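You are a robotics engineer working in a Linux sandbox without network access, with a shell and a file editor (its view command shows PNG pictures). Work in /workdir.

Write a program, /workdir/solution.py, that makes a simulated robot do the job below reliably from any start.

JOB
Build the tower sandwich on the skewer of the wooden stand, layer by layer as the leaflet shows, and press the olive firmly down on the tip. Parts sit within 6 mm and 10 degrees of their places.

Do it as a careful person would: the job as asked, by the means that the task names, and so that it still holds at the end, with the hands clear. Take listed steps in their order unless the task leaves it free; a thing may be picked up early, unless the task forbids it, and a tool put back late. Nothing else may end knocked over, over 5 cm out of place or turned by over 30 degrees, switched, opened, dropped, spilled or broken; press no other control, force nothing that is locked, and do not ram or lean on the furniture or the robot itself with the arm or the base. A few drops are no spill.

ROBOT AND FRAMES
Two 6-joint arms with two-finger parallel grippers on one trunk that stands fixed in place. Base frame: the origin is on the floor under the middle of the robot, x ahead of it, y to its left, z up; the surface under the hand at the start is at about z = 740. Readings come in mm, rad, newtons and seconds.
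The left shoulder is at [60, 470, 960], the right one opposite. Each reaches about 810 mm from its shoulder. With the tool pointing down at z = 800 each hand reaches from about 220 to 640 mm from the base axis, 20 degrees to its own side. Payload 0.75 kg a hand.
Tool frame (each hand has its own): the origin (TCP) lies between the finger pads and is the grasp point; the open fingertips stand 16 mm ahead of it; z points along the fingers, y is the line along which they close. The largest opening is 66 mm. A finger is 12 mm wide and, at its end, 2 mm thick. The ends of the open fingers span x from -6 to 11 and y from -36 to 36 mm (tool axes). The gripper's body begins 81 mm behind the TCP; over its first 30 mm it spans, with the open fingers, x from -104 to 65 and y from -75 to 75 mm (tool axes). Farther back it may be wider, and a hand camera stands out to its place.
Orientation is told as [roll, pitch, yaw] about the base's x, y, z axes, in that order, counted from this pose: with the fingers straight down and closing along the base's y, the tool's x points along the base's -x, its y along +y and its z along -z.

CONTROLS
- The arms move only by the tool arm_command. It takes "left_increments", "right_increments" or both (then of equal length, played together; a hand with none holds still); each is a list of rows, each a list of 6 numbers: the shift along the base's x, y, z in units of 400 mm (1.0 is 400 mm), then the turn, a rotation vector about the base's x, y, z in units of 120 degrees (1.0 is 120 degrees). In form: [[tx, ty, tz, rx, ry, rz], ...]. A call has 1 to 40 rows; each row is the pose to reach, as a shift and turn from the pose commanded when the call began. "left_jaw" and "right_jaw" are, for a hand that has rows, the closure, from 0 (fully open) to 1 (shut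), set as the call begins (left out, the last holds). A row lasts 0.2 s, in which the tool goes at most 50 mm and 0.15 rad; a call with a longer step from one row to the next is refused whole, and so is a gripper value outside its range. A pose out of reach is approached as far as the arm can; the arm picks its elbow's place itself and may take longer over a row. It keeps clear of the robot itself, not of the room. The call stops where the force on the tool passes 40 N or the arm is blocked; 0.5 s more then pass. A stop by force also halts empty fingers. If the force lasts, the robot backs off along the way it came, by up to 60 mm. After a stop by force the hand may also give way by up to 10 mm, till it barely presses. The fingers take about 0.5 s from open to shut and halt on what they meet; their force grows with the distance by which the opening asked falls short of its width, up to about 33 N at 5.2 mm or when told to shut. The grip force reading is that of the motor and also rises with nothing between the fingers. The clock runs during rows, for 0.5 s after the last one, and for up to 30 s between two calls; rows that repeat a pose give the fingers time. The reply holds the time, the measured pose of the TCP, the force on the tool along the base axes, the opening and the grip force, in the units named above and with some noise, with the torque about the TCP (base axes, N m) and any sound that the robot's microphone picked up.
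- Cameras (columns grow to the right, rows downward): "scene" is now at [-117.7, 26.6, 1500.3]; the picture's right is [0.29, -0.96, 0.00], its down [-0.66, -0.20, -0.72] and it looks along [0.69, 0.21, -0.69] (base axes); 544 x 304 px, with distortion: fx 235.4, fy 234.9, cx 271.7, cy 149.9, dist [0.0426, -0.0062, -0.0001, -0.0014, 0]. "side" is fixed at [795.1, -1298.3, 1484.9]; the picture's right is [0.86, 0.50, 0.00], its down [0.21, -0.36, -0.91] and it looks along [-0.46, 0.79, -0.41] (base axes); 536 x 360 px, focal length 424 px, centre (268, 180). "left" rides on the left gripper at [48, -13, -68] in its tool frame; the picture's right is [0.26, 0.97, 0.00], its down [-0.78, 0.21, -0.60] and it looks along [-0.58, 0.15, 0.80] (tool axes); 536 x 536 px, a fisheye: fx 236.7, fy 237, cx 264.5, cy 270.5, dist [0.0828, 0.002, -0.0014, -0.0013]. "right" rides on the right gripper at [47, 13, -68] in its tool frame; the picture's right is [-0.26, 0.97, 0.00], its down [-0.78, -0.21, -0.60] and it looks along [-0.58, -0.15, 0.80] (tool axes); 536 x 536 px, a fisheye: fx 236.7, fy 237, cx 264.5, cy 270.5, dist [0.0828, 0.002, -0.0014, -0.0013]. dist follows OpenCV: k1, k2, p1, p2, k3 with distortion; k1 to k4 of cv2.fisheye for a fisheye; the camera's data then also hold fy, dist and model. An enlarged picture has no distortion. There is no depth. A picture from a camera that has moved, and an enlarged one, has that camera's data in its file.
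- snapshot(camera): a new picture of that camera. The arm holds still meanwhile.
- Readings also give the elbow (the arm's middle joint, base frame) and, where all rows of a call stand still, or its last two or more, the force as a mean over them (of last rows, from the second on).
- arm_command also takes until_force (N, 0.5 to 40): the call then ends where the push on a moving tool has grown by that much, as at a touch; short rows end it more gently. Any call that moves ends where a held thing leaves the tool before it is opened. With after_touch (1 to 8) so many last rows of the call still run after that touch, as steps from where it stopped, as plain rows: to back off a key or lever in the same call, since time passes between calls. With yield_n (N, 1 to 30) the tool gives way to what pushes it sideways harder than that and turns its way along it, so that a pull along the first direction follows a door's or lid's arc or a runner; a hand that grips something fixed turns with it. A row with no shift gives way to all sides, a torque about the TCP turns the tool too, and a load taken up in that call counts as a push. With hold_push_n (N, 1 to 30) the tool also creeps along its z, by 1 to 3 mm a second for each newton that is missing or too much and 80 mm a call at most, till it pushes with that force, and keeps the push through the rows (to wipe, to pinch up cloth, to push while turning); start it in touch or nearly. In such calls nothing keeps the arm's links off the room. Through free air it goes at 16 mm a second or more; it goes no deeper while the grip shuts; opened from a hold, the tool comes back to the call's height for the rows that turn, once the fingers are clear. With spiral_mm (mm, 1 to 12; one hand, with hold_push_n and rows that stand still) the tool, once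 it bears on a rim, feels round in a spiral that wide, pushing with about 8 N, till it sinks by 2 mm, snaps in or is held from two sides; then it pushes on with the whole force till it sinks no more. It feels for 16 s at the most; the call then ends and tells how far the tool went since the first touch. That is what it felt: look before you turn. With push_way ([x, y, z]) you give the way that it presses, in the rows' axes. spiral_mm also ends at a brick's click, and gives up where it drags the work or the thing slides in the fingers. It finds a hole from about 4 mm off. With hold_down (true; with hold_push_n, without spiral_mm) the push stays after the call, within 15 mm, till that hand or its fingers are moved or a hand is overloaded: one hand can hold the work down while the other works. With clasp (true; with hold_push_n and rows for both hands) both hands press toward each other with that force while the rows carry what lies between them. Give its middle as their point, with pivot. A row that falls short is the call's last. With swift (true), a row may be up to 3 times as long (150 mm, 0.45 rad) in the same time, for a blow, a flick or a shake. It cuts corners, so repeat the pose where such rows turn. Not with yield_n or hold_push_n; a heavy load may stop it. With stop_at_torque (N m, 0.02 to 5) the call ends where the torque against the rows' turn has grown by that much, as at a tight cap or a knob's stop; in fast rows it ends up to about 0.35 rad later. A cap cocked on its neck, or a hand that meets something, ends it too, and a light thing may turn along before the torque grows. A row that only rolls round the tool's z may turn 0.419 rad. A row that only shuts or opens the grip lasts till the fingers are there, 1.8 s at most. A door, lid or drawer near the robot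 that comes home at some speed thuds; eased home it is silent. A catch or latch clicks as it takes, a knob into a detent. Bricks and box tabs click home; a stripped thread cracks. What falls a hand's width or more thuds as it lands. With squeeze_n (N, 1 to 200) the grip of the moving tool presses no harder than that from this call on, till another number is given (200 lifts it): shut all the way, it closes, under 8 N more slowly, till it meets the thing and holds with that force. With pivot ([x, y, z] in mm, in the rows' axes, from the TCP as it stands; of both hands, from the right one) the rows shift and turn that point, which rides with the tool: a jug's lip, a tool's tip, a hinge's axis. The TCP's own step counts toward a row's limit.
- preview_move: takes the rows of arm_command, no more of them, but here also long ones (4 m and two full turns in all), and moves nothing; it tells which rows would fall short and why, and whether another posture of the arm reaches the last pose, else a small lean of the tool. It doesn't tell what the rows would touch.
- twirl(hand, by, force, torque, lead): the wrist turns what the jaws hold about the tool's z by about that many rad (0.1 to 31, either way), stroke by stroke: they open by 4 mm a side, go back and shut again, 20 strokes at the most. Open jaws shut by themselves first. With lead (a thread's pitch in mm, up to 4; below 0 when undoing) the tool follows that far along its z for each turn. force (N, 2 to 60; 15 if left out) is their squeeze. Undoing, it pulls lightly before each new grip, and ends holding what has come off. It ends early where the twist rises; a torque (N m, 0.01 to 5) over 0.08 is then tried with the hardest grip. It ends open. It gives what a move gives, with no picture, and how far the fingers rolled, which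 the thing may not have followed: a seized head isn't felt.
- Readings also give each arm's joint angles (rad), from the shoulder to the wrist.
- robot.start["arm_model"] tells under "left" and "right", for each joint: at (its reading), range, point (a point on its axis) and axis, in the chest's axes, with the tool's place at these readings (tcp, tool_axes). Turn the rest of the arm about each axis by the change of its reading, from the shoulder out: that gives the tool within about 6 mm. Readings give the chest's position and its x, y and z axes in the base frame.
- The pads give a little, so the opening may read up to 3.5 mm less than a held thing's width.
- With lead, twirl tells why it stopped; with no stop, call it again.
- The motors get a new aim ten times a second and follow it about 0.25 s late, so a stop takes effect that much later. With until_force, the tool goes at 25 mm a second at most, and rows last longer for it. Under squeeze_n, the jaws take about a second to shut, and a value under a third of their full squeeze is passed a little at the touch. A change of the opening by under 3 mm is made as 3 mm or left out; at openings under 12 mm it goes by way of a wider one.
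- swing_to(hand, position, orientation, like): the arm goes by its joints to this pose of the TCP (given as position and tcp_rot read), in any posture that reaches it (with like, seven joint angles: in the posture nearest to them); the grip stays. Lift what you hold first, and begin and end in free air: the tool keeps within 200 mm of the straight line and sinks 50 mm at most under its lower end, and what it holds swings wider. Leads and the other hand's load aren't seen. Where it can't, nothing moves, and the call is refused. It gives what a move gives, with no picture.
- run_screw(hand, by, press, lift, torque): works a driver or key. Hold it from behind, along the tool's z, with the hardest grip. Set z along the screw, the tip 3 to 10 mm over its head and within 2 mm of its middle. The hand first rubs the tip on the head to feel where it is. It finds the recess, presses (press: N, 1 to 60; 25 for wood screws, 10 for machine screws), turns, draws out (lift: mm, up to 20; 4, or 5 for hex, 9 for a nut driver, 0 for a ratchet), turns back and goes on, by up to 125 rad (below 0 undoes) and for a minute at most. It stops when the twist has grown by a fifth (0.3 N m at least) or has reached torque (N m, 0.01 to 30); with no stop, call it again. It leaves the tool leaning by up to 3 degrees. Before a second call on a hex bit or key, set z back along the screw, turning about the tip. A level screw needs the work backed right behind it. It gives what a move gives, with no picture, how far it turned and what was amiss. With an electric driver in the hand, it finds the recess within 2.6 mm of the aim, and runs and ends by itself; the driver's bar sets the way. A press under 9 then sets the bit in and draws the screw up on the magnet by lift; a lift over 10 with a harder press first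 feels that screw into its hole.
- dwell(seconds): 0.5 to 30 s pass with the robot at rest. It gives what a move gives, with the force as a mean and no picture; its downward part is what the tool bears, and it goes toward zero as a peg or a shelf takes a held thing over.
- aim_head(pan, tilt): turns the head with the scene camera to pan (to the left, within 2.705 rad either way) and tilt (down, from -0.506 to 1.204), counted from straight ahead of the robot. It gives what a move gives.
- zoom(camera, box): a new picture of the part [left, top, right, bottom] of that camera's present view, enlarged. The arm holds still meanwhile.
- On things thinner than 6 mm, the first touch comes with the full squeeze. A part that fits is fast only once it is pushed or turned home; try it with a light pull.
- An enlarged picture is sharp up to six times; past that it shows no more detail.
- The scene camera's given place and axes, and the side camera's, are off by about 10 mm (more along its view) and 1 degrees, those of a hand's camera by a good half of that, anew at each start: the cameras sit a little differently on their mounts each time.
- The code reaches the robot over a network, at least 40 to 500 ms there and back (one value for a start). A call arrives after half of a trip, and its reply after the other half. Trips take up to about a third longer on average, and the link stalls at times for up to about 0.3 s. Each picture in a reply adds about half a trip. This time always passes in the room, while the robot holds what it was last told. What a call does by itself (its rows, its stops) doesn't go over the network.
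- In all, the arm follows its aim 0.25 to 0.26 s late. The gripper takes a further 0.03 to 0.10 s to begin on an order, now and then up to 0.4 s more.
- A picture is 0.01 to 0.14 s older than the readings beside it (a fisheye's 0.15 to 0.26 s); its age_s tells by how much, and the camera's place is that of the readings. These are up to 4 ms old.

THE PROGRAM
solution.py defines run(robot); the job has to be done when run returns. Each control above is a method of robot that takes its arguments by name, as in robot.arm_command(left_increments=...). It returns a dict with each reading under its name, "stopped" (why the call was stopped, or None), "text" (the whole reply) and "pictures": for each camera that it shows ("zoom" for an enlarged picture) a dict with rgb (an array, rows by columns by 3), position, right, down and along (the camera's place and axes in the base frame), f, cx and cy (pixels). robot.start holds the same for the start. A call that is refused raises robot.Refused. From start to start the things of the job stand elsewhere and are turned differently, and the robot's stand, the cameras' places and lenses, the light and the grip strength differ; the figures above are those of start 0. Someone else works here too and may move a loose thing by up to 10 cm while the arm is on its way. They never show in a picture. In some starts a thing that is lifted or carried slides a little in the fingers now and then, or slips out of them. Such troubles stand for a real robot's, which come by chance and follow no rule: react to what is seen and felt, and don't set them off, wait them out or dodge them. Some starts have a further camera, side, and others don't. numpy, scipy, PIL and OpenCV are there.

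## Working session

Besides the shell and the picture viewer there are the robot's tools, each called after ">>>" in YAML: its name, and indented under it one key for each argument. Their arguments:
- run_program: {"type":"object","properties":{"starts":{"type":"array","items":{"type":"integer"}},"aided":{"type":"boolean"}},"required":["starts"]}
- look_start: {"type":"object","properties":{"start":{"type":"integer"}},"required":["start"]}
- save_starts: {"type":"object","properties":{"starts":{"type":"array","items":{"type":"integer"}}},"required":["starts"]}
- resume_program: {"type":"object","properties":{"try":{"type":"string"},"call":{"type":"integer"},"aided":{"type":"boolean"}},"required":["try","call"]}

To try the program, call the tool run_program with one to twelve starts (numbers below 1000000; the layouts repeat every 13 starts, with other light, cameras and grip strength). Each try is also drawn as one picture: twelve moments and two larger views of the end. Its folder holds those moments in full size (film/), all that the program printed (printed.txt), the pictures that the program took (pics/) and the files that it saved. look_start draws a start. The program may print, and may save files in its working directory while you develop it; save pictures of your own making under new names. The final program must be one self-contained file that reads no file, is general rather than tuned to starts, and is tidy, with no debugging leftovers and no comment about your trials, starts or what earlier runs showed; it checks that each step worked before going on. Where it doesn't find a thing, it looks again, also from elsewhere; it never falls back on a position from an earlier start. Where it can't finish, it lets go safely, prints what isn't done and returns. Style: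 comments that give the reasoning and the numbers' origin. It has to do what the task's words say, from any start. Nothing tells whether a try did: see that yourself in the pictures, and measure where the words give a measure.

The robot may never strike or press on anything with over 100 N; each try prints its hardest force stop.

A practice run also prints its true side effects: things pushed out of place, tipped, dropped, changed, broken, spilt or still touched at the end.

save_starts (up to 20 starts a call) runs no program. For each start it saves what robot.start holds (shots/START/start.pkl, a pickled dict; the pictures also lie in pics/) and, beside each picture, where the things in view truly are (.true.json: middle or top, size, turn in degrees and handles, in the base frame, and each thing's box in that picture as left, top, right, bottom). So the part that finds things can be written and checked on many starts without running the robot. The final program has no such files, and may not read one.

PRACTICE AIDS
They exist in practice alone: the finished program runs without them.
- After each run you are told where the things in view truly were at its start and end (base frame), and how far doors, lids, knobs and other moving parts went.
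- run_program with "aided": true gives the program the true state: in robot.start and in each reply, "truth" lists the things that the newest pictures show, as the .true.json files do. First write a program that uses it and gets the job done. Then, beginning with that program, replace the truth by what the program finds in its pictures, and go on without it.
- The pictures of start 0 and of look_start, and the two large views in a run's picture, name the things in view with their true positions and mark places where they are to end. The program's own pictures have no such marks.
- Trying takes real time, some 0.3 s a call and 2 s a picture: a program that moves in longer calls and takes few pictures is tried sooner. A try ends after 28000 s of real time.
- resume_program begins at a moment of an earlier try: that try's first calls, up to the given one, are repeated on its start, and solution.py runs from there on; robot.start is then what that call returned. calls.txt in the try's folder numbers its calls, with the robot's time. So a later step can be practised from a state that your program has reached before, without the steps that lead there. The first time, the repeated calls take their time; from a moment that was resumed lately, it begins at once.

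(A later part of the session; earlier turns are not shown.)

```bash
cd /workdir && ls dev dev/parts && wc -l dev/parts/* && cat dev/build.sh
```

```text
dev:
brief.sh
build.sh
cal.pkl
cal1.py
cal2.py
cal3.py
cal4.py
cam.py
check.py
col.py
e1.py
e10.py
e11.py
e12.py
e2.py
e3.py
e4.py
e5.py
e6.py
e7.py
e8.py
e9.py
exp_drop.py
exp_lying.py
exp_off.py
exp_pan.py
exp_push.py
exp_push2.py
exp_res.py
exp_shove.py
exp_twist.py
fitm.py
klib.py
load.py
locs.py
mont.py
mounts.py
out
parts
parts_c3
parts_c4
parts_c5
parts_c6
parts_c7
parts_c8
parts_c8b
parts_c9
pics.py
pnp.py
rec.py
shots.py
stats.py
sub.py
t1.py
t10.py
t11.py
t12.py
t13.py
t14.py
t15.py
t16.py
t17.py
t18.py
t19.py
t2.py
t20.py
t21.py
t22.py
t23.py
t24.py
t25.py
t26.py
t27.py
t28.py
t3.py
t30.py
t31.py
t32.py
t33.py
t34.py
t35.py
t36.py
t37.py
t38.py
t39.py
t4.py
t40.py
t41.py
t42.py
t43.py
t44.py
t45.py
t46.py
t47.py
t5.py
t50.py
t51.py
t52.py
t53.py
t54.py
t55.py
t56.py
t57.py
t58.py
t59.py
t6.py
t60.py
t61.py
t62.py
t63.py
t64.py
t65.py
t66.py
t67.py
t68.py
t69.py
t7.py
t70.py
t71.py
t8.py
t9.py
truth.py
unused.py

dev/parts:
p0_head.py
p1_geom.py
p2_picture.py
p3_shapes.py
p4_arm.py
p5_calib.py
p6_table.py
p7_grips.py
p8_scene.py
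p9_plan.py
pa_job.py
    48 dev/parts/p0_head.py
   130 dev/parts/p1_geom.py
   159 dev/parts/p2_picture.py
   330 dev/parts/p3_shapes.py
   341 dev/parts/p4_arm.py
   136 dev/parts/p5_calib.py
   189 dev/parts/p6_table.py
    90 dev/parts/p7_grips.py
   157 dev/parts/p8_scene.py
   153 dev/parts/p9_plan.py
   453 dev/parts/pa_job.py
  2186 total
#!/bin/bash
# build.sh [experiment.py] : dev build with recorder;  build.sh final : clean build
cd /workdir
if [ "$1" = final ]; then cat dev/parts/p*.py | grep -v '# DEV$' > solution.py
else cat dev/parts/p*.py $1 dev/rec.py > solution.py; fi
python3 -m py_compile solution.py
```

```bash
cd /workdir && cat dev/parts/p8_scene.py
```

```text
# ---------------------------------------------------------------- what is where

def upright(x, y, z, heading=0.0):
    return pose(turn(2, heading), (x, y, z))


def cover(picture, piece, scale=1.0):
    """Mask of a piece in a picture, made smaller or larger about its middle."""
    return silhouette(picture, piece.middle + scale * (piece.surface - piece.middle))


class Table:
    """What is known of the things on the table."""

    def __init__(self):
        self.stand = None  # x, y of the skewer
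        self.grain = 0.0  # heading of the stand's wood grain, to which the squares are laid
        self.board = None
        self.leaflet = []
        self.pieces = []  # those that lie about
        self.held = Counter()  # the kinds that were in the hands at the last overview
        self.built = 0  # how many layers are on the skewer
        self.awaited = False  # whether the next layer may have gone onto the skewer
        self.perched = False  # whether it hangs on the tip instead
        self.view = None  # the last overview with everything accounted for, and nothing on the disc

    def layer(self, number):
        """A layer of the recipe in its place."""
        kind = RECIPE[number]
        return Piece(kind, upright(*self.stand, UNDERSIDES[number] + kind.height / 2, self.grain))

    def grown(self, built):
        """The table as it will be with so many layers."""
        later = copy(self)
        later.built = built
        return later

    def missing(self):
        return Counter(RECIPE[self.built:]) - Counter(piece.kind for piece in self.pieces) - self.held

    def tower(self):
        """Posts for the stand's disc and for each layer, however that is turned."""
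        return [post(*self.stand, PLATE.width / 2, PLATE_TOP)] + [
            post(*self.stand, np.linalg.norm(vertices(kind)[:, :2], axis=1).max(), foot + kind.height)
            for kind, foot in zip(RECIPE[:self.built], UNDERSIDES)]

    def bears(self, piece):
        """Whether a piece has fallen on the stand's disc."""
        return np.linalg.norm(piece.middle[:2] - self.stand) < PLATE.width / 2

    def loose(self, without=None):
        return self.leaflet + [box_around(piece) for piece in self.pieces if piece is not without]

    def supports(self):
        """What a piece can lie or lean on: table, board, disc, the lowest layers, and other pieces."""
        level = [self.layer(n) for n in range(min(self.built, 3))] + self.pieces
        return ([Box(0, 0, 0, 2000, 2000, 0, TABLE_Z), self.board, self.tower()[0]]
                + [box_around(piece) for piece in level if piece.tilt < 0.15])

    def things(self, without=None):
        # The skewer counts thicker than it is, as a knock at its tip would topple the stand.
        return self.loose(without) + self.tower() + [post(*self.stand, 7, TIP_Z + 5)]

    def boxes(self):
        return [self.board] + self.things()

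    def wide_berth(self):
        """The boxes for a long round without an overview, in which the stand may be moved."""
        return self.boxes() + [post(*self.stand, 100, TIP_Z)]

    def shades(self, picture):
        """Masks of the stand's disc and of the layers in a picture, with 2 mm to spare."""
        masks = []
        for box, foot in zip(self.tower(), [BOARD_Z, *UNDERSIDES]):
            rims = np.r_[ring(box.corner + 2, foot)[0], ring(box.corner + 2, box.top + 2)[0]]
            masks.append(silhouette(picture, rims + [*self.stand, 0]))
        return masks[0], np.any([masks[0] & False] + masks[1:], axis=0)

    def find_stand(self, mosaic):
        """The stand's disc is by far the broadest patch of colour."""
        depth = ndimage.distance_transform_edt(ndimage.binary_fill_holes(mosaic.vivid))
        if depth.max() < 55:
            raise Trouble("the stand isn't to be seen")
        deepest = np.unravel_index(depth.argmax(), depth.shape)[::-1]
        middle = mosaic.on_level(deepest, PLATE_TOP - PLATE.height / 2)[0]
        near = silhouette(mosaic, ring(PLATE.width / 2 + 22)[0] + middle)
        disc = max(find_blobs(mosaic, mosaic.vivid & near), key=lambda blob: blob.area)
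        self.stand = fit_pose(PLATE, upright(*middle), [Outline(disc, middle)],
                              [20, 20, 0.1, 1e-3, 1e-3, 1e-3])[0][:2, 3]

    def count_layers(self, mosaic, changed):
        """The next layer has arrived if such a piece has left the table, and the layer's place
        has changed to its colour."""
        self.built = min(self.built, len(RECIPE) - 1)  # the olive alone can come off again
        layer = self.layer(self.built)

        def shows(piece):
            patch = Blob(mosaic, np.s_[0:, 0:], cover(mosaic, piece, 0.75))
            note("  grown?" if piece is layer else "  perched?", "%.2f %.1f" % (changed[patch.mask].mean(), patch.colour_cost(layer.kind, mosaic.white)), patch.hsv / [1, 1, mosaic.white])  # DEV
            return changed[patch.mask].mean() > 0.6 and patch.colour_cost(piece.kind, mosaic.white) < 15

        gone = self.awaited and self.missing()[layer.kind] > 0
        arrived = gone and shows(layer)
        self.perched = gone and not arrived and shows(Piece(layer.kind, upright(*self.stand, TIP_Z)))
        self.built += int(arrived)

    def not_wood(self, picture):
        """Mask of what lies on the stand's disc. Gloss and shadow leave the wood's hue within
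        3 degrees; toast, the most alike of what the tower can hide, is 7 degrees from it."""
        disc, layers = self.shades(picture)
        wood = disc & ~layers & picture.vivid
        hue = Blob(picture, np.s_[0:, 0:], wood).hsv[0] if wood.any() else 0
        return ndimage.binary_opening(disc & (picture.hue_apart(hue) > 4), np.ones((5, 5)))

    def add_pieces(self, picture, least, strange):
        """Find the missing pieces among the patches of colour that no known thing explains.
        What is `strange` on a known thing is a piece that has fallen on it."""
        known, layers = self.shades(picture)
        for piece in self.pieces:
            known |= cover(picture, piece, 1.15)
        blobs = []
        for blob in find_blobs(picture, picture.vivid & ~layers & (~known | strange), least):
            spot = picture.on_level(blob.middle, TABLE_Z)[0]
            if (WORK_X[0] < spot[0] < WORK_X[1] and WORK_Y[0] < spot[1] < WORK_Y[1]
                    and not (self.leaflet and sideways(self.leaflet[:1], spot)[0] < 0)):
                blobs.append(blob)
        found = identify(blobs, list(self.missing().elements()), picture.white, self.supports())
        if len(found) < 5: [note("  found", str(p), "tilt %.2f" % p.tilt) for p in found]  # DEV
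        self.pieces += found

    def read(self, mosaic, held=()):
        """Bring everything up to date from an overview; `held` are the kinds in the hands."""
        before = self.stand
        self.find_stand(mosaic)
        if before is None:
            self.board = find_board(mosaic, self.stand)
            self.leaflet = find_leaflet(mosaic, find_blobs(mosaic, least=200))
            self.view = mosaic
        disc, layers = self.shades(mosaic)
        if before is None or np.linalg.norm(self.stand - before) > 3:
            self.grain = grain_of(mosaic, self.stand, layers)
        changed = mosaic.changes(self.view)
        bared = changed & self.view.vivid & ~mosaic.vivid

        def has_gone(piece):  # what the tower hides is taken to lie where it was last seen
            patch = cover(mosaic, piece) & ~disc & ~layers
            return max(changed[patch].sum() / 0.6, bared[patch].sum() / 0.1) > patch.sum() + 20

        self.held = Counter(held)
        self.pieces = [piece for piece in self.pieces if not has_gone(piece)]
        self.count_layers(mosaic, changed)
        self.add_pieces(mosaic, 200, ndimage.binary_opening(changed, np.ones((5, 5))))
        if not (self.missing() or any(map(self.bears, self.pieces))) and self.built < len(RECIPE):
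            self.view = mosaic
        note("table", self.built, self.stand, "%.1f" % np.degrees(self.grain), len(self.pieces), [k.name for k in self.missing().elements()])  # DEV
```

```bash
cd /workdir && cat dev/parts/pa_job.py
```

```text
# ---------------------------------------------------------------- the job

SQUEEZE = 5  # N; soft food keeps a dent from about 7 N on
ATTEMPTS = 12  # for each layer
SETBACKS = (Trouble, ValueError, IndexError, cv2.error)  # the last three where a picture makes no sense
# At this lean the fingers' lower edge, which slants by 23 degrees, lies level. PAD is the point on
# it, 12 mm from the tip, with which the olive is pressed: shut, the fingers are 14 mm wide there.
PRESSING_LEAN, PAD = -1.17, np.array([-6.9, 0, 4.6])


class Job:
    def __init__(self, robot):
        self.link = Link(robot)
        self.arms = [Arm(self.link, "left"), Arm(self.link, "right")]
        self.scene_error = np.zeros(6)
        self.table = Table()
        self.sought = Counter()  # the pieces that the hand cameras have last sought in vain
        self.moves = Counter()  # how often each kind has been moved before its turn
        self.jammed = False  # whether the olive has withstood a full press
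        self.draw = np.random.default_rng(0).uniform

    @property
    def snapped(self):
        return "snap" in self.link.sounds

    # Looking

    def parking(self, arm):
        """Before its own shoulder and high up, a hand hides nothing of the table."""
        return pose(leaning(0, 0.3), (300, arm.sign * 520, 1120))

    def park(self, arm, boxes):
        if np.linalg.norm(gap(arm.tool, self.parking(arm))[:3]) > 40:
            arm.travel(self.parking(arm), boxes, rest=0)

    def clear_view(self, pan):
        """Lift the hands over skewer and leaflet, wherever those are, park, and face the table."""
        for arm in self.arms:
            way_up = arm.line(arm.tool, shifted(arm.tool, UP * max(1090 - arm.tool[2, 3], 0)), 15)
            arm.follow(way_up[arm.slack(way_up) > 0.05], rest=0)  # as far as it reaches
        for arm in self.arms:
            arm.travel(self.parking(arm), [Box(500, 100, 0, 400, 700, 0, TIP_Z + 20)], rest=0)
        eye = np.array(self.link.robot.start["pictures"]["scene"]["position"])
        ahead = np.array([470, np.mean(WORK_Y), BOARD_Z]) - eye
        self.link.command("aim_head", pan=pan, tilt=float(np.arctan2(-ahead[2], ahead[0])))
        self.link.command("dwell", seconds=0.5)

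    def overview(self):
        """The table, stitched from six enlarged parts of the scene camera's view."""
        wide = self.link.picture("scene")
        tiles = []
        xs, ys = np.array([WORK_X[0], 480, WORK_X[1]]), np.linspace(*WORK_Y, 4)
        for i in range(2):
            for j in range(3):
                corners = wide.project([(x, y, BOARD_Z) for x in xs[i:i + 2] for y in ys[j:j + 2]])
                low = np.maximum(corners.min(axis=0) - 3, 0)
                high = np.minimum(corners.max(axis=0) + 3, wide.size)
                tiles.append(self.link.picture("scene", np.r_[low, high]))
        mosaic = stitch(wide, tiles)
        mosaic.frame = nudged(mosaic.given, self.scene_error)
        stamp(mosaic)  # DEV
        return mosaic

    def survey(self):
        for arm in self.arms:
            self.park(arm, self.table.boxes())
        snap(self)  # DEV
        self.table.read(self.overview(), [arm.held.kind for arm in self.holders()])

    def search(self):
        """Seek the missing pieces with the hand cameras: round the stand, then all over the table."""
        table = self.table
        everywhere = np.mgrid[260:800:90, -450:700:90, BOARD_Z:BOARD_Z + 1].reshape(3, -1).T
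        for marks, count in ((ring(120, count=10)[0] + [*table.stand, BOARD_Z], 3), (everywhere, 6)):
            for arm in self.arms:
                for tool in viewpoints(arm, marks, table.wide_berth(), count, self.draw):
                    if table.missing():
                        arm.travel(tool, table.wide_berth(), margin=40, opening=WIDEST)
                        picture = arm.look()
                        table.add_pieces(picture, 110, table.not_wood(picture))
                self.park(arm, table.wide_berth())
        self.sought = table.missing()

    def prepare(self, attempt):
        """Find the things, and calibrate arms and cameras on the pieces' holes. Each attempt
        looks with the head turned another way, and with the hands from other places."""
        self.clear_view(pan=(0.0, 0.15, -0.1)[attempt % 3])
        mosaic, table = self.overview(), Table()
        table.read(mosaic)
        self.table = table
        marked = [p for p in table.pieces if p.blob.hole is not None and p.tilt < 0.7]
        if len(marked) < 6:
            raise Trouble("too few of the pieces are to be seen")
        views = [[], []]
        for close in (False, True):
            marks, boxes = np.array([top_of(piece) for piece in marked]), table.wide_berth()
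            for arm, pictures in zip(self.arms, views):
                for tool in viewpoints(arm, marks, boxes, 12, self.draw, close):
                    arm.travel(tool, boxes, margin=30 if close else 50)
                    pictures.append(only_holes(arm.look()))
                self.park(arm, boxes)
            self.scene_error, agreeing = calibrate(self.arms, views, mosaic, marked)
            if min(agreeing) < 25:  # each gives two figures, and an arm has 21 unknowns
                raise Trouble("the cameras don't agree on where the pieces are")
            table = Table()
            table.read(self.overview())
            self.table = table
            note("agreeing", *agreeing)  # DEV
        note("board", np.array(table.board), np.array(table.leaflet[:1]))  # DEV
        for a in self.arms: note(np.round(np.where(Arm.SPREAD < 0.5, 1000, 1) * a.errors, 1))  # DEV

    def way_to_move(self, pieces):
        """A grip or else a shove for the first of these pieces that can be got to a better spot."""
        for piece in pieces:
            tries = self.moves[piece.kind]
            if tries < 6:
                moves = [Planner(self.arms, self.table, piece.kind).relay([piece]),
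                         cheapest(shoves_for(self.arms, piece, self.table))]
                moves = [move for move in moves if move.cost < NO_GRIP.cost]
                if moves:  # on the wood a piece is hard to make out, so there both are tried by turns
                    self.moves[piece.kind] += 1
                    return moves[tries % len(moves) if self.table.bears(piece) else 0]
        return NO_GRIP

    def choose(self):
        """Which piece to take or push next, and how."""
        table, kind = self.table, RECIPE[self.table.built]
        pieces = [piece for piece in table.pieces if piece.kind is kind]
        move = self.way_to_move(hemmed_in(self.arms, table))
        if move is NO_GRIP:
            planner = Planner(self.arms, table, kind)
            move = planner.relay(pieces, planner.direct(pieces))
        if move.cost >= NO_GRIP.cost and pieces:  # the stand or its neighbours may be in the way
            apart = {piece: np.linalg.norm(piece.middle - pieces[0].middle) for piece in table.pieces}
            move = self.way_to_move(piece for piece in sorted(apart, key=apart.get) if apart[piece] < 100)
        if move.cost >= NO_GRIP.cost:  # they may have been seen badly, so they are sought anew
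            table.pieces = [piece for piece in table.pieces if piece not in pieces]
            raise Trouble(f"no {kind.name} lies where it can be gripped")
        if isinstance(move, Shove): note("SHOVE", str(move.piece), move.arm.side, move.shift, "cost %.1f" % move.cost, move.tool[:3, 2], move.tool[:3, 3])  # DEV
        else: note("LAYER", table.built + 1, str(move.piece), "tilt %.2f" % move.piece.tilt, move.arm.side, "lean", move.lean, "cost %.1f" % move.cost, "heading %.0f" % np.degrees(heading_of(move.frame)), "RELAY" * move.relay)  # DEV
        return move

    # Picking up and setting down

    def locate(self, arm, piece):
        """The piece as the hand camera sees it. The overview's slanting look helps with the tilt."""
        for _ in range(3):
            picture = arm.look(piece.middle, piece.kind.width * 0.7 + 14)
            outlines = [outline_of(picture, piece, 12)]
            frame, misfit = explain(piece.kind, outlines, self.table.supports())
            note("  locate", frame[:3, 3] - piece.middle, frame[:3, 2], "%.2f" % misfit)  # DEV
            if np.linalg.norm(frame[:3, 3] - piece.middle) < 6:
                break
            piece = Piece(piece.kind, frame)  # so far off, its outline may have been cut short
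        if piece.blob:
            outlines.append(Outline(piece.blob, piece.middle))
            outlines[1].noise *= 2
            frame, misfit = explain(piece.kind, outlines, self.table.supports())
            note("    both", frame[:3, 3] - piece.middle, frame[:3, 2], "%.2f" % misfit)  # DEV
        if misfit > 1.8:
            raise Trouble(f"the {piece.kind.name} doesn't lie as it seemed to")
        if piece.kind is OLIVE and abs(frame[2, 2]) < 0.5:  # on its side: its top has no hole
            if (frame[:3, 2] @ outlines[0].axes[:, 2] < 0) != (outlines[0].hole is None):
                frame = frame @ pose(turn(0, np.pi))
        return Piece(piece.kind, frame, piece.blob)

    def take(self, grip):
        """Grip a piece and lift it."""
        arm, piece, kind, table = grip.arm, grip.piece, grip.piece.kind, self.table
        hand = hand_on(kind, grip.lean)
        for _ in range(3):
            arm.travel(raised(grip.frame @ hand, HOVER), table.boxes(), opening=opening_for(kind))
            table.pieces.remove(piece)  # if it isn't found here, it has to be sought anew
            piece = self.locate(arm, piece)
            table.pieces.append(piece)
            grips = grips_on(arm, piece, grip.lean, table, grip.relay)
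            if not grips:
                raise Trouble(f"the {kind.name} can't be gripped as planned")
            grip = min(grips, key=lambda other: other.cost + 20 * np.linalg.norm(
                gap(arm.tool, other.frame @ hand)[3:]))
            step = gap(arm.tool, raised(grip.frame @ hand, HOVER))
            if np.linalg.norm(step[:2]) < 10 and np.linalg.norm(step[3:]) < 0.25:
                break
        arm.glide(raised(grip.frame @ hand, piece.surface[:, 2].max() - piece.middle[2] + 10), rest=1)
        try:
            arm.settle(grip.frame @ hand, level=1.5, stride=6)
            note("  at grip", gap(grip.frame @ hand, arm.tool) * [1, 1, 1, 57.3, 57.3, 57.3])  # DEV
            arm.follow([], rest=5, opening=0, squeeze_n=SQUEEZE)
            frame = np.linalg.inv(arm.tool) @ grip.frame
            frame[1, 3] = 0  # the jaws have centred it, and turned it square to themselves
            frame[:3, :3] = from_rotvec(np.cross(frame[:3, 1], [0, 1, 0])) @ frame[:3, :3]
            arm.held = Piece(kind, frame)
            self.check_grip(arm, grip.relay)
        except Trouble:
            self.leave(arm, kind)
            raise
        table.pieces.remove(piece)
        arm.glide(raised(arm.tool, HOVER), rest=0)
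        self.check_grip(arm, grip.relay)

    def check_grip(self, arm, relay=False):
        """Soft food gives by an eighth in the grip, and the pads by a little more."""
        kind, width = arm.held.kind, arm.reading("width")
        sizes = [kind.width] + [kind.height] * (relay and is_stout(kind))
        if not 0.75 * min(sizes) - 2 < width < max(sizes) + 4:
            raise Trouble(f"the {kind.name} isn't in the fingers as it should be")

    def measure_held(self, arm, swing=False):
        """Find the held piece's hole, as it may have slid; returns by how much it has."""
        self.check_grip(arm)
        held, tool = arm.held, arm.tool
        picture = arm.look((tool @ held.frame)[:3, 3], 20)
        picture.frame = np.linalg.inv(tool) @ picture.frame
        squash = min((arm.reading("width") + 1) / held.kind.width, 1)
        if held.kind is OLIVE:
            found, clarity = sight_outline(picture, held, squash, 8)
        else:
            found, clarity = sight_hole(picture, held, squash, 11)
        swung, sure = found, 0
        if swing and held.kind is not OLIVE:
            swung, sure = sight_swing(picture, found, squash)
        note("  held", (np.linalg.inv(held.frame) @ found.frame)[:2, 3], "%.2f" % clarity, "swing %.1f %.2f" % (np.degrees(to_rotvec((np.linalg.inv(held.frame) @ swung.frame)[:3, :3])[1]), sure), "width", arm.reading("width"), arm.reading("gripper_force"))  # DEV
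        if clarity < 0.38:
            raise Trouble(f"the {held.kind.name} sits awry in the fingers")
        arm.held = swung if sure > 0.56 else found
        return np.linalg.norm(found.middle - held.middle)

    def leave(self, arm, kind):
        """Open the fingers round a piece that lies on the table, and lift them off it."""
        arm.held = None
        arm.follow([], rest=2, opening=opening_for(kind))
        arm.glide(raised(arm.tool, HOVER), rest=0)

    def set_down(self, arm):
        """Lay the held piece level on a free spot of the board."""
        kind, table = arm.held.kind, self.table
        hand = np.linalg.inv(arm.held.frame)
        # A little higher, if the fingertips would touch the board first.
        hand = shifted(hand, UP * max(0.5, 2.5 - kind.height / 2 - place(hand, FINGERTIP)[:, 2].min()))
        frame = Planner(self.arms, table, kind).staging(arm, hand)[1]
        if frame is None:
            raise Trouble(f"there is no room to set the {kind.name} down")
        note("  set down at", frame[:3, 3], "%.0f" % np.degrees(heading_of(frame)))  # DEV
        arm.travel(raised(frame @ hand, HOVER), table.boxes(), rest=1)
        try:
            arm.glide(raised(frame @ hand, 10), rest=1)
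            arm.settle(frame @ hand, level=3, stride=4)
        finally:  # if it has slid, it meets the board sooner
            table.pieces.append(Piece(kind, frame))
            self.leave(arm, kind)

    def shove(self, arm, piece, tool, shift):
        """Push a piece along with the shut fingertips. The next overview shows where it went."""
        arm.travel(raised(tool, HOVER), self.table.boxes(), opening=0, squeeze_n=SQUEEZE)
        self.table.pieces.remove(piece)
        try:
            arm.settle(raised(tool, 25), level=2, height=3, stride=6)
            for share in (0, 1 / 3, 2 / 3, 1):  # in parts, to keep the soft arm at its height
                arm.settle(shifted(tool, share * shift), level=2, stride=4)
                note("  shove", gap(shifted(tool, share * shift), arm.tool)[:3], arm.reading("force"))  # DEV
        finally:
            arm.glide(raised(arm.tool, HOVER), rest=0)

    # Threading

    def aim(self, arm):
        """Bring the held piece's hole over the tip. Returns the tool's pose as a function of the
        height of the piece's middle."""
        kind, table = arm.held.kind, self.table
        cost, heading = Planner(self.arms, table, kind).threading(arm, np.linalg.inv(arm.held.frame))
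        if cost == np.inf:
            raise Trouble(f"the {kind.name} sits awry in the fingers")
        skewer, over = table.stand, TIP_Z + kind.height / 2

        def tool_at(level):
            return upright(*skewer, level, heading) @ np.linalg.inv(arm.held.frame)

        arm.travel(shifted(tool_at(over + 22), sighting_shift(arm, heading)), table.boxes())
        skewer, clarity = sight_tip(arm.look(np.r_[skewer, TIP_Z - 8], 25), skewer, 4.5)
        note("  tip", skewer - table.stand, "%.2f" % clarity, "heading %.0f cost %.1f" % (np.degrees(heading), cost))  # DEV
        if clarity < 0.27:  # what chance edges reach
            raise Trouble("the skewer's tip isn't where it should be")
        # The overview has the tip to 2 mm, so a faint sighting only counts in part.
        skewer = table.stand + (skewer - table.stand) * min((clarity - 0.2) / 0.25, 1)
        arm.glide(tool_at(over + 20), rest=1)
        for _ in range(3):
            slid = self.measure_held(arm)
            arm.settle(tool_at(over + 6), height=4, stride=6)
            if slid < 1.5:
                return tool_at
        raise Trouble(f"the {kind.name} keeps sliding in the fingers")

    def thread(self, arm):
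        """Take the held piece down the skewer and leave it on the layer below."""
        kind = arm.held.kind
        tool_at = self.aim(arm)
        end = Planner(self.arms, self.table, kind).release_level(np.linalg.inv(arm.held.frame))
        level = TIP_Z - 10 + kind.height / 2
        try:
            arm.settle(tool_at(level), level=4, height=4, stride=4)
            note("  through", gap(tool_at(level), arm.tool)[:3])  # DEV
            # Had it met the tip beside the hole, it would have been pushed aside in the fingers.
            if self.measure_held(arm) > 3:
                raise Trouble(f"the {kind.name} has missed the tip")
        except Trouble:
            arm.glide(shifted(arm.tool, 45 * UP), stride=6)
            raise
        self.table.awaited = True
        try:
            for level in np.linspace(level, end + 6, max(int((level - end + 54) / 60), 0) + 1)[1:]:
                arm.glide(tool_at(level), stride=10, rest=1)
            arm.settle(tool_at(end), level=2.5, height=2.5, stride=3, rest=2)
            note("  down", gap(tool_at(end), arm.tool)[:3], arm.reading("force"), arm.reading("width"))  # DEV
        finally:  # wherever the way down ends, the piece slides on by itself
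            arm.held = None
            arm.follow([], rest=2, opening=opening_for(kind))
            # Straight up at first: drawing back, the soft arm dips and would brush the layers.
            arm.glide(shifted(arm.tool, 12 * UP), stride=4, rest=1)
            arm.glide(arm.tool @ pose(position=-45 * UP), rest=1)
        arm.look(np.r_[self.table.stand, end], 40)  # DEV

    def press(self):
        """Press on the olive's flat top with the side of the shut fingers till it snaps home."""
        table = self.table
        axes = leaning(np.radians(np.arange(0, 360, 5)), PRESSING_LEAN)
        tools = pose(axes, np.r_[table.stand, UNDERSIDES[-1] + OLIVE.height] - axes @ PAD)
        paths = np.stack([raised(tools, height) for height in (35, 0, -8)], axis=1)
        costs = np.array([path_costs(arm, paths, [table.board] + table.tower()[:-1], table.loose(), 1)
                          for arm in self.arms])
        if costs.min() == np.inf:
            raise Trouble("no hand can reach the top of the olive")
        # Of the ways that cost alike, the one with the most room in the joints.
        costs -= 0.1 * np.array([arm.slack(arm.angles_for(tools)) for arm in self.arms])
        side, way = np.unravel_index(costs.argmin(), costs.shape)
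        arm, tool = self.arms[side], tools[way]
        note("PRESS", arm.side, way * 5, "%.2f" % costs.min())  # DEV
        arm.travel(raised(tool, 35), table.boxes(), opening=0, squeeze_n=SQUEEZE)
        arm.settle(raised(tool, 5), level=1.5, height=2.5, stride=6)
        # It snaps at about 12 N, where up to 18 are read. A hand 9 mm lower has missed it.
        pushed = 0
        while not (self.snapped or self.jammed) and pushed < 50 and gap(tool, arm.tool)[2] > -9:
            pushed += 2.5
            self.jammed = bool(arm.push(2.5)) or arm.reading("mean force")[2] > 25
            note("  press", gap(tool, arm.tool)[:3], arm.reading("force"))  # DEV
        arm.push(-pushed)
        arm.follow(arm.line(arm.tool, raised(arm.tool, 60), 8))
        if not self.snapped:
            raise Trouble("the olive hasn't snapped home")

    def take_off(self):
        """Lift off a piece that leans on the tip, to be put on afresh. So an olive doesn't snap,
        and another piece doesn't slide down."""
        table, self.jammed = self.table.grown(min(self.table.built, len(RECIPE) - 1)), False
        kind = RECIPE[table.built]
        planner = Planner(self.arms, table, kind)
        if not planner.ways:
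            raise Trouble(f"no hand can reach the {kind.name}")
        arm, lean = min(planner.ways, key=lambda way: planner.ways[way] + abs(way[1] - BEST_LEAN))
        hand = hand_on(kind, lean)
        tool = upright(*table.stand, TIP_Z + 1, planner.threading(arm, hand)[1]) @ hand
        note("TAKE OFF", kind.name, arm.side, lean)  # DEV
        arm.travel(raised(tool, HOVER), table.boxes(), opening=opening_for(kind))
        arm.glide(raised(tool, 22), rest=1)
        arm.settle(tool, level=1.5, stride=6)
        arm.follow([], rest=5, opening=0, squeeze_n=SQUEEZE)
        arm.held = Piece(kind, np.linalg.inv(hand))
        arm.glide(raised(tool, HOVER), stride=4)

    # The whole job

    def holders(self):
        """The arms that still hold a piece. Where it has slipped out, the fingers have shut."""
        for arm in self.arms:
            if arm.reading("width") < 5:
                arm.held = None
        return [arm for arm in self.arms if arm.held]

    def add_layer(self):
        """Thread the next piece, or first move one that lies badly."""
        table, kind = self.table, RECIPE[self.table.built]
        if table.missing() - self.sought or all(piece.kind is not kind for piece in table.pieces):
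            self.search()
            if self.sought[kind] and not table.awaited:  # it may have fallen onto the skewer
                table.awaited = True
                return
        move, table.awaited = self.choose(), False
        if isinstance(move, Shove):
            self.shove(move.arm, move.piece, move.tool, move.shift)
        elif move.relay:
            self.take(move)
            self.set_down(move.arm)
        else:
            self.take(move)
            self.measure_held(move.arm, swing=True)
            self.thread(move.arm)
            for arm in self.arms:
                arm.mishaps = []

    def advance(self):
        """Look at the table, and do what is then to be done next. Returns whether all is done."""
        self.survey()
        complete = self.table.built == len(RECIPE)
        if self.holders():  # after a mishap, it is laid down and taken afresh
            self.set_down(self.holders()[0])
        elif complete and self.snapped:
            return True
        elif self.table.perched or (complete and self.jammed):
            self.take_off()
        elif complete:
            self.press()
        else:
            self.add_layer()
        return False

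    def build(self):
        """Work till all is done, or till one layer has used up its attempts."""
        attempts, prepared = Counter(), False
        while attempts[self.table.built] < ATTEMPTS:
            attempts[self.table.built] += 1
            try:
                if not prepared:
                    self.prepare(attempts[0] - 1)
                    prepared = True
                if self.advance():
                    return True
            except SETBACKS as trouble:
                trace()  # DEV
                print(f"Layer {min(self.table.built + 1, len(RECIPE))}: {trouble}.")
                for arm in self.arms:
                    arm.mishaps.append(arm.tool)
        return False

    def give_up(self):
        """Lay down what is held, and take the hands away."""
        try:
            for arm in self.holders():
                self.set_down(arm)
            for arm in self.arms if self.table.board else []:
                self.park(arm, self.table.boxes())
        except SETBACKS as trouble:
            print(f"The hands aren't clear: {trouble}.")


def run(robot):
    job = Job(robot)
    if job.build():
        print("All layers are on the skewer, and the olive has snapped home.")
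        return
    job.give_up()
    left = [kind.name for kind in RECIPE[job.table.built:]]
    print("Not done:", ", ".join(left + ["pressing the olive down"]) + ".")
```

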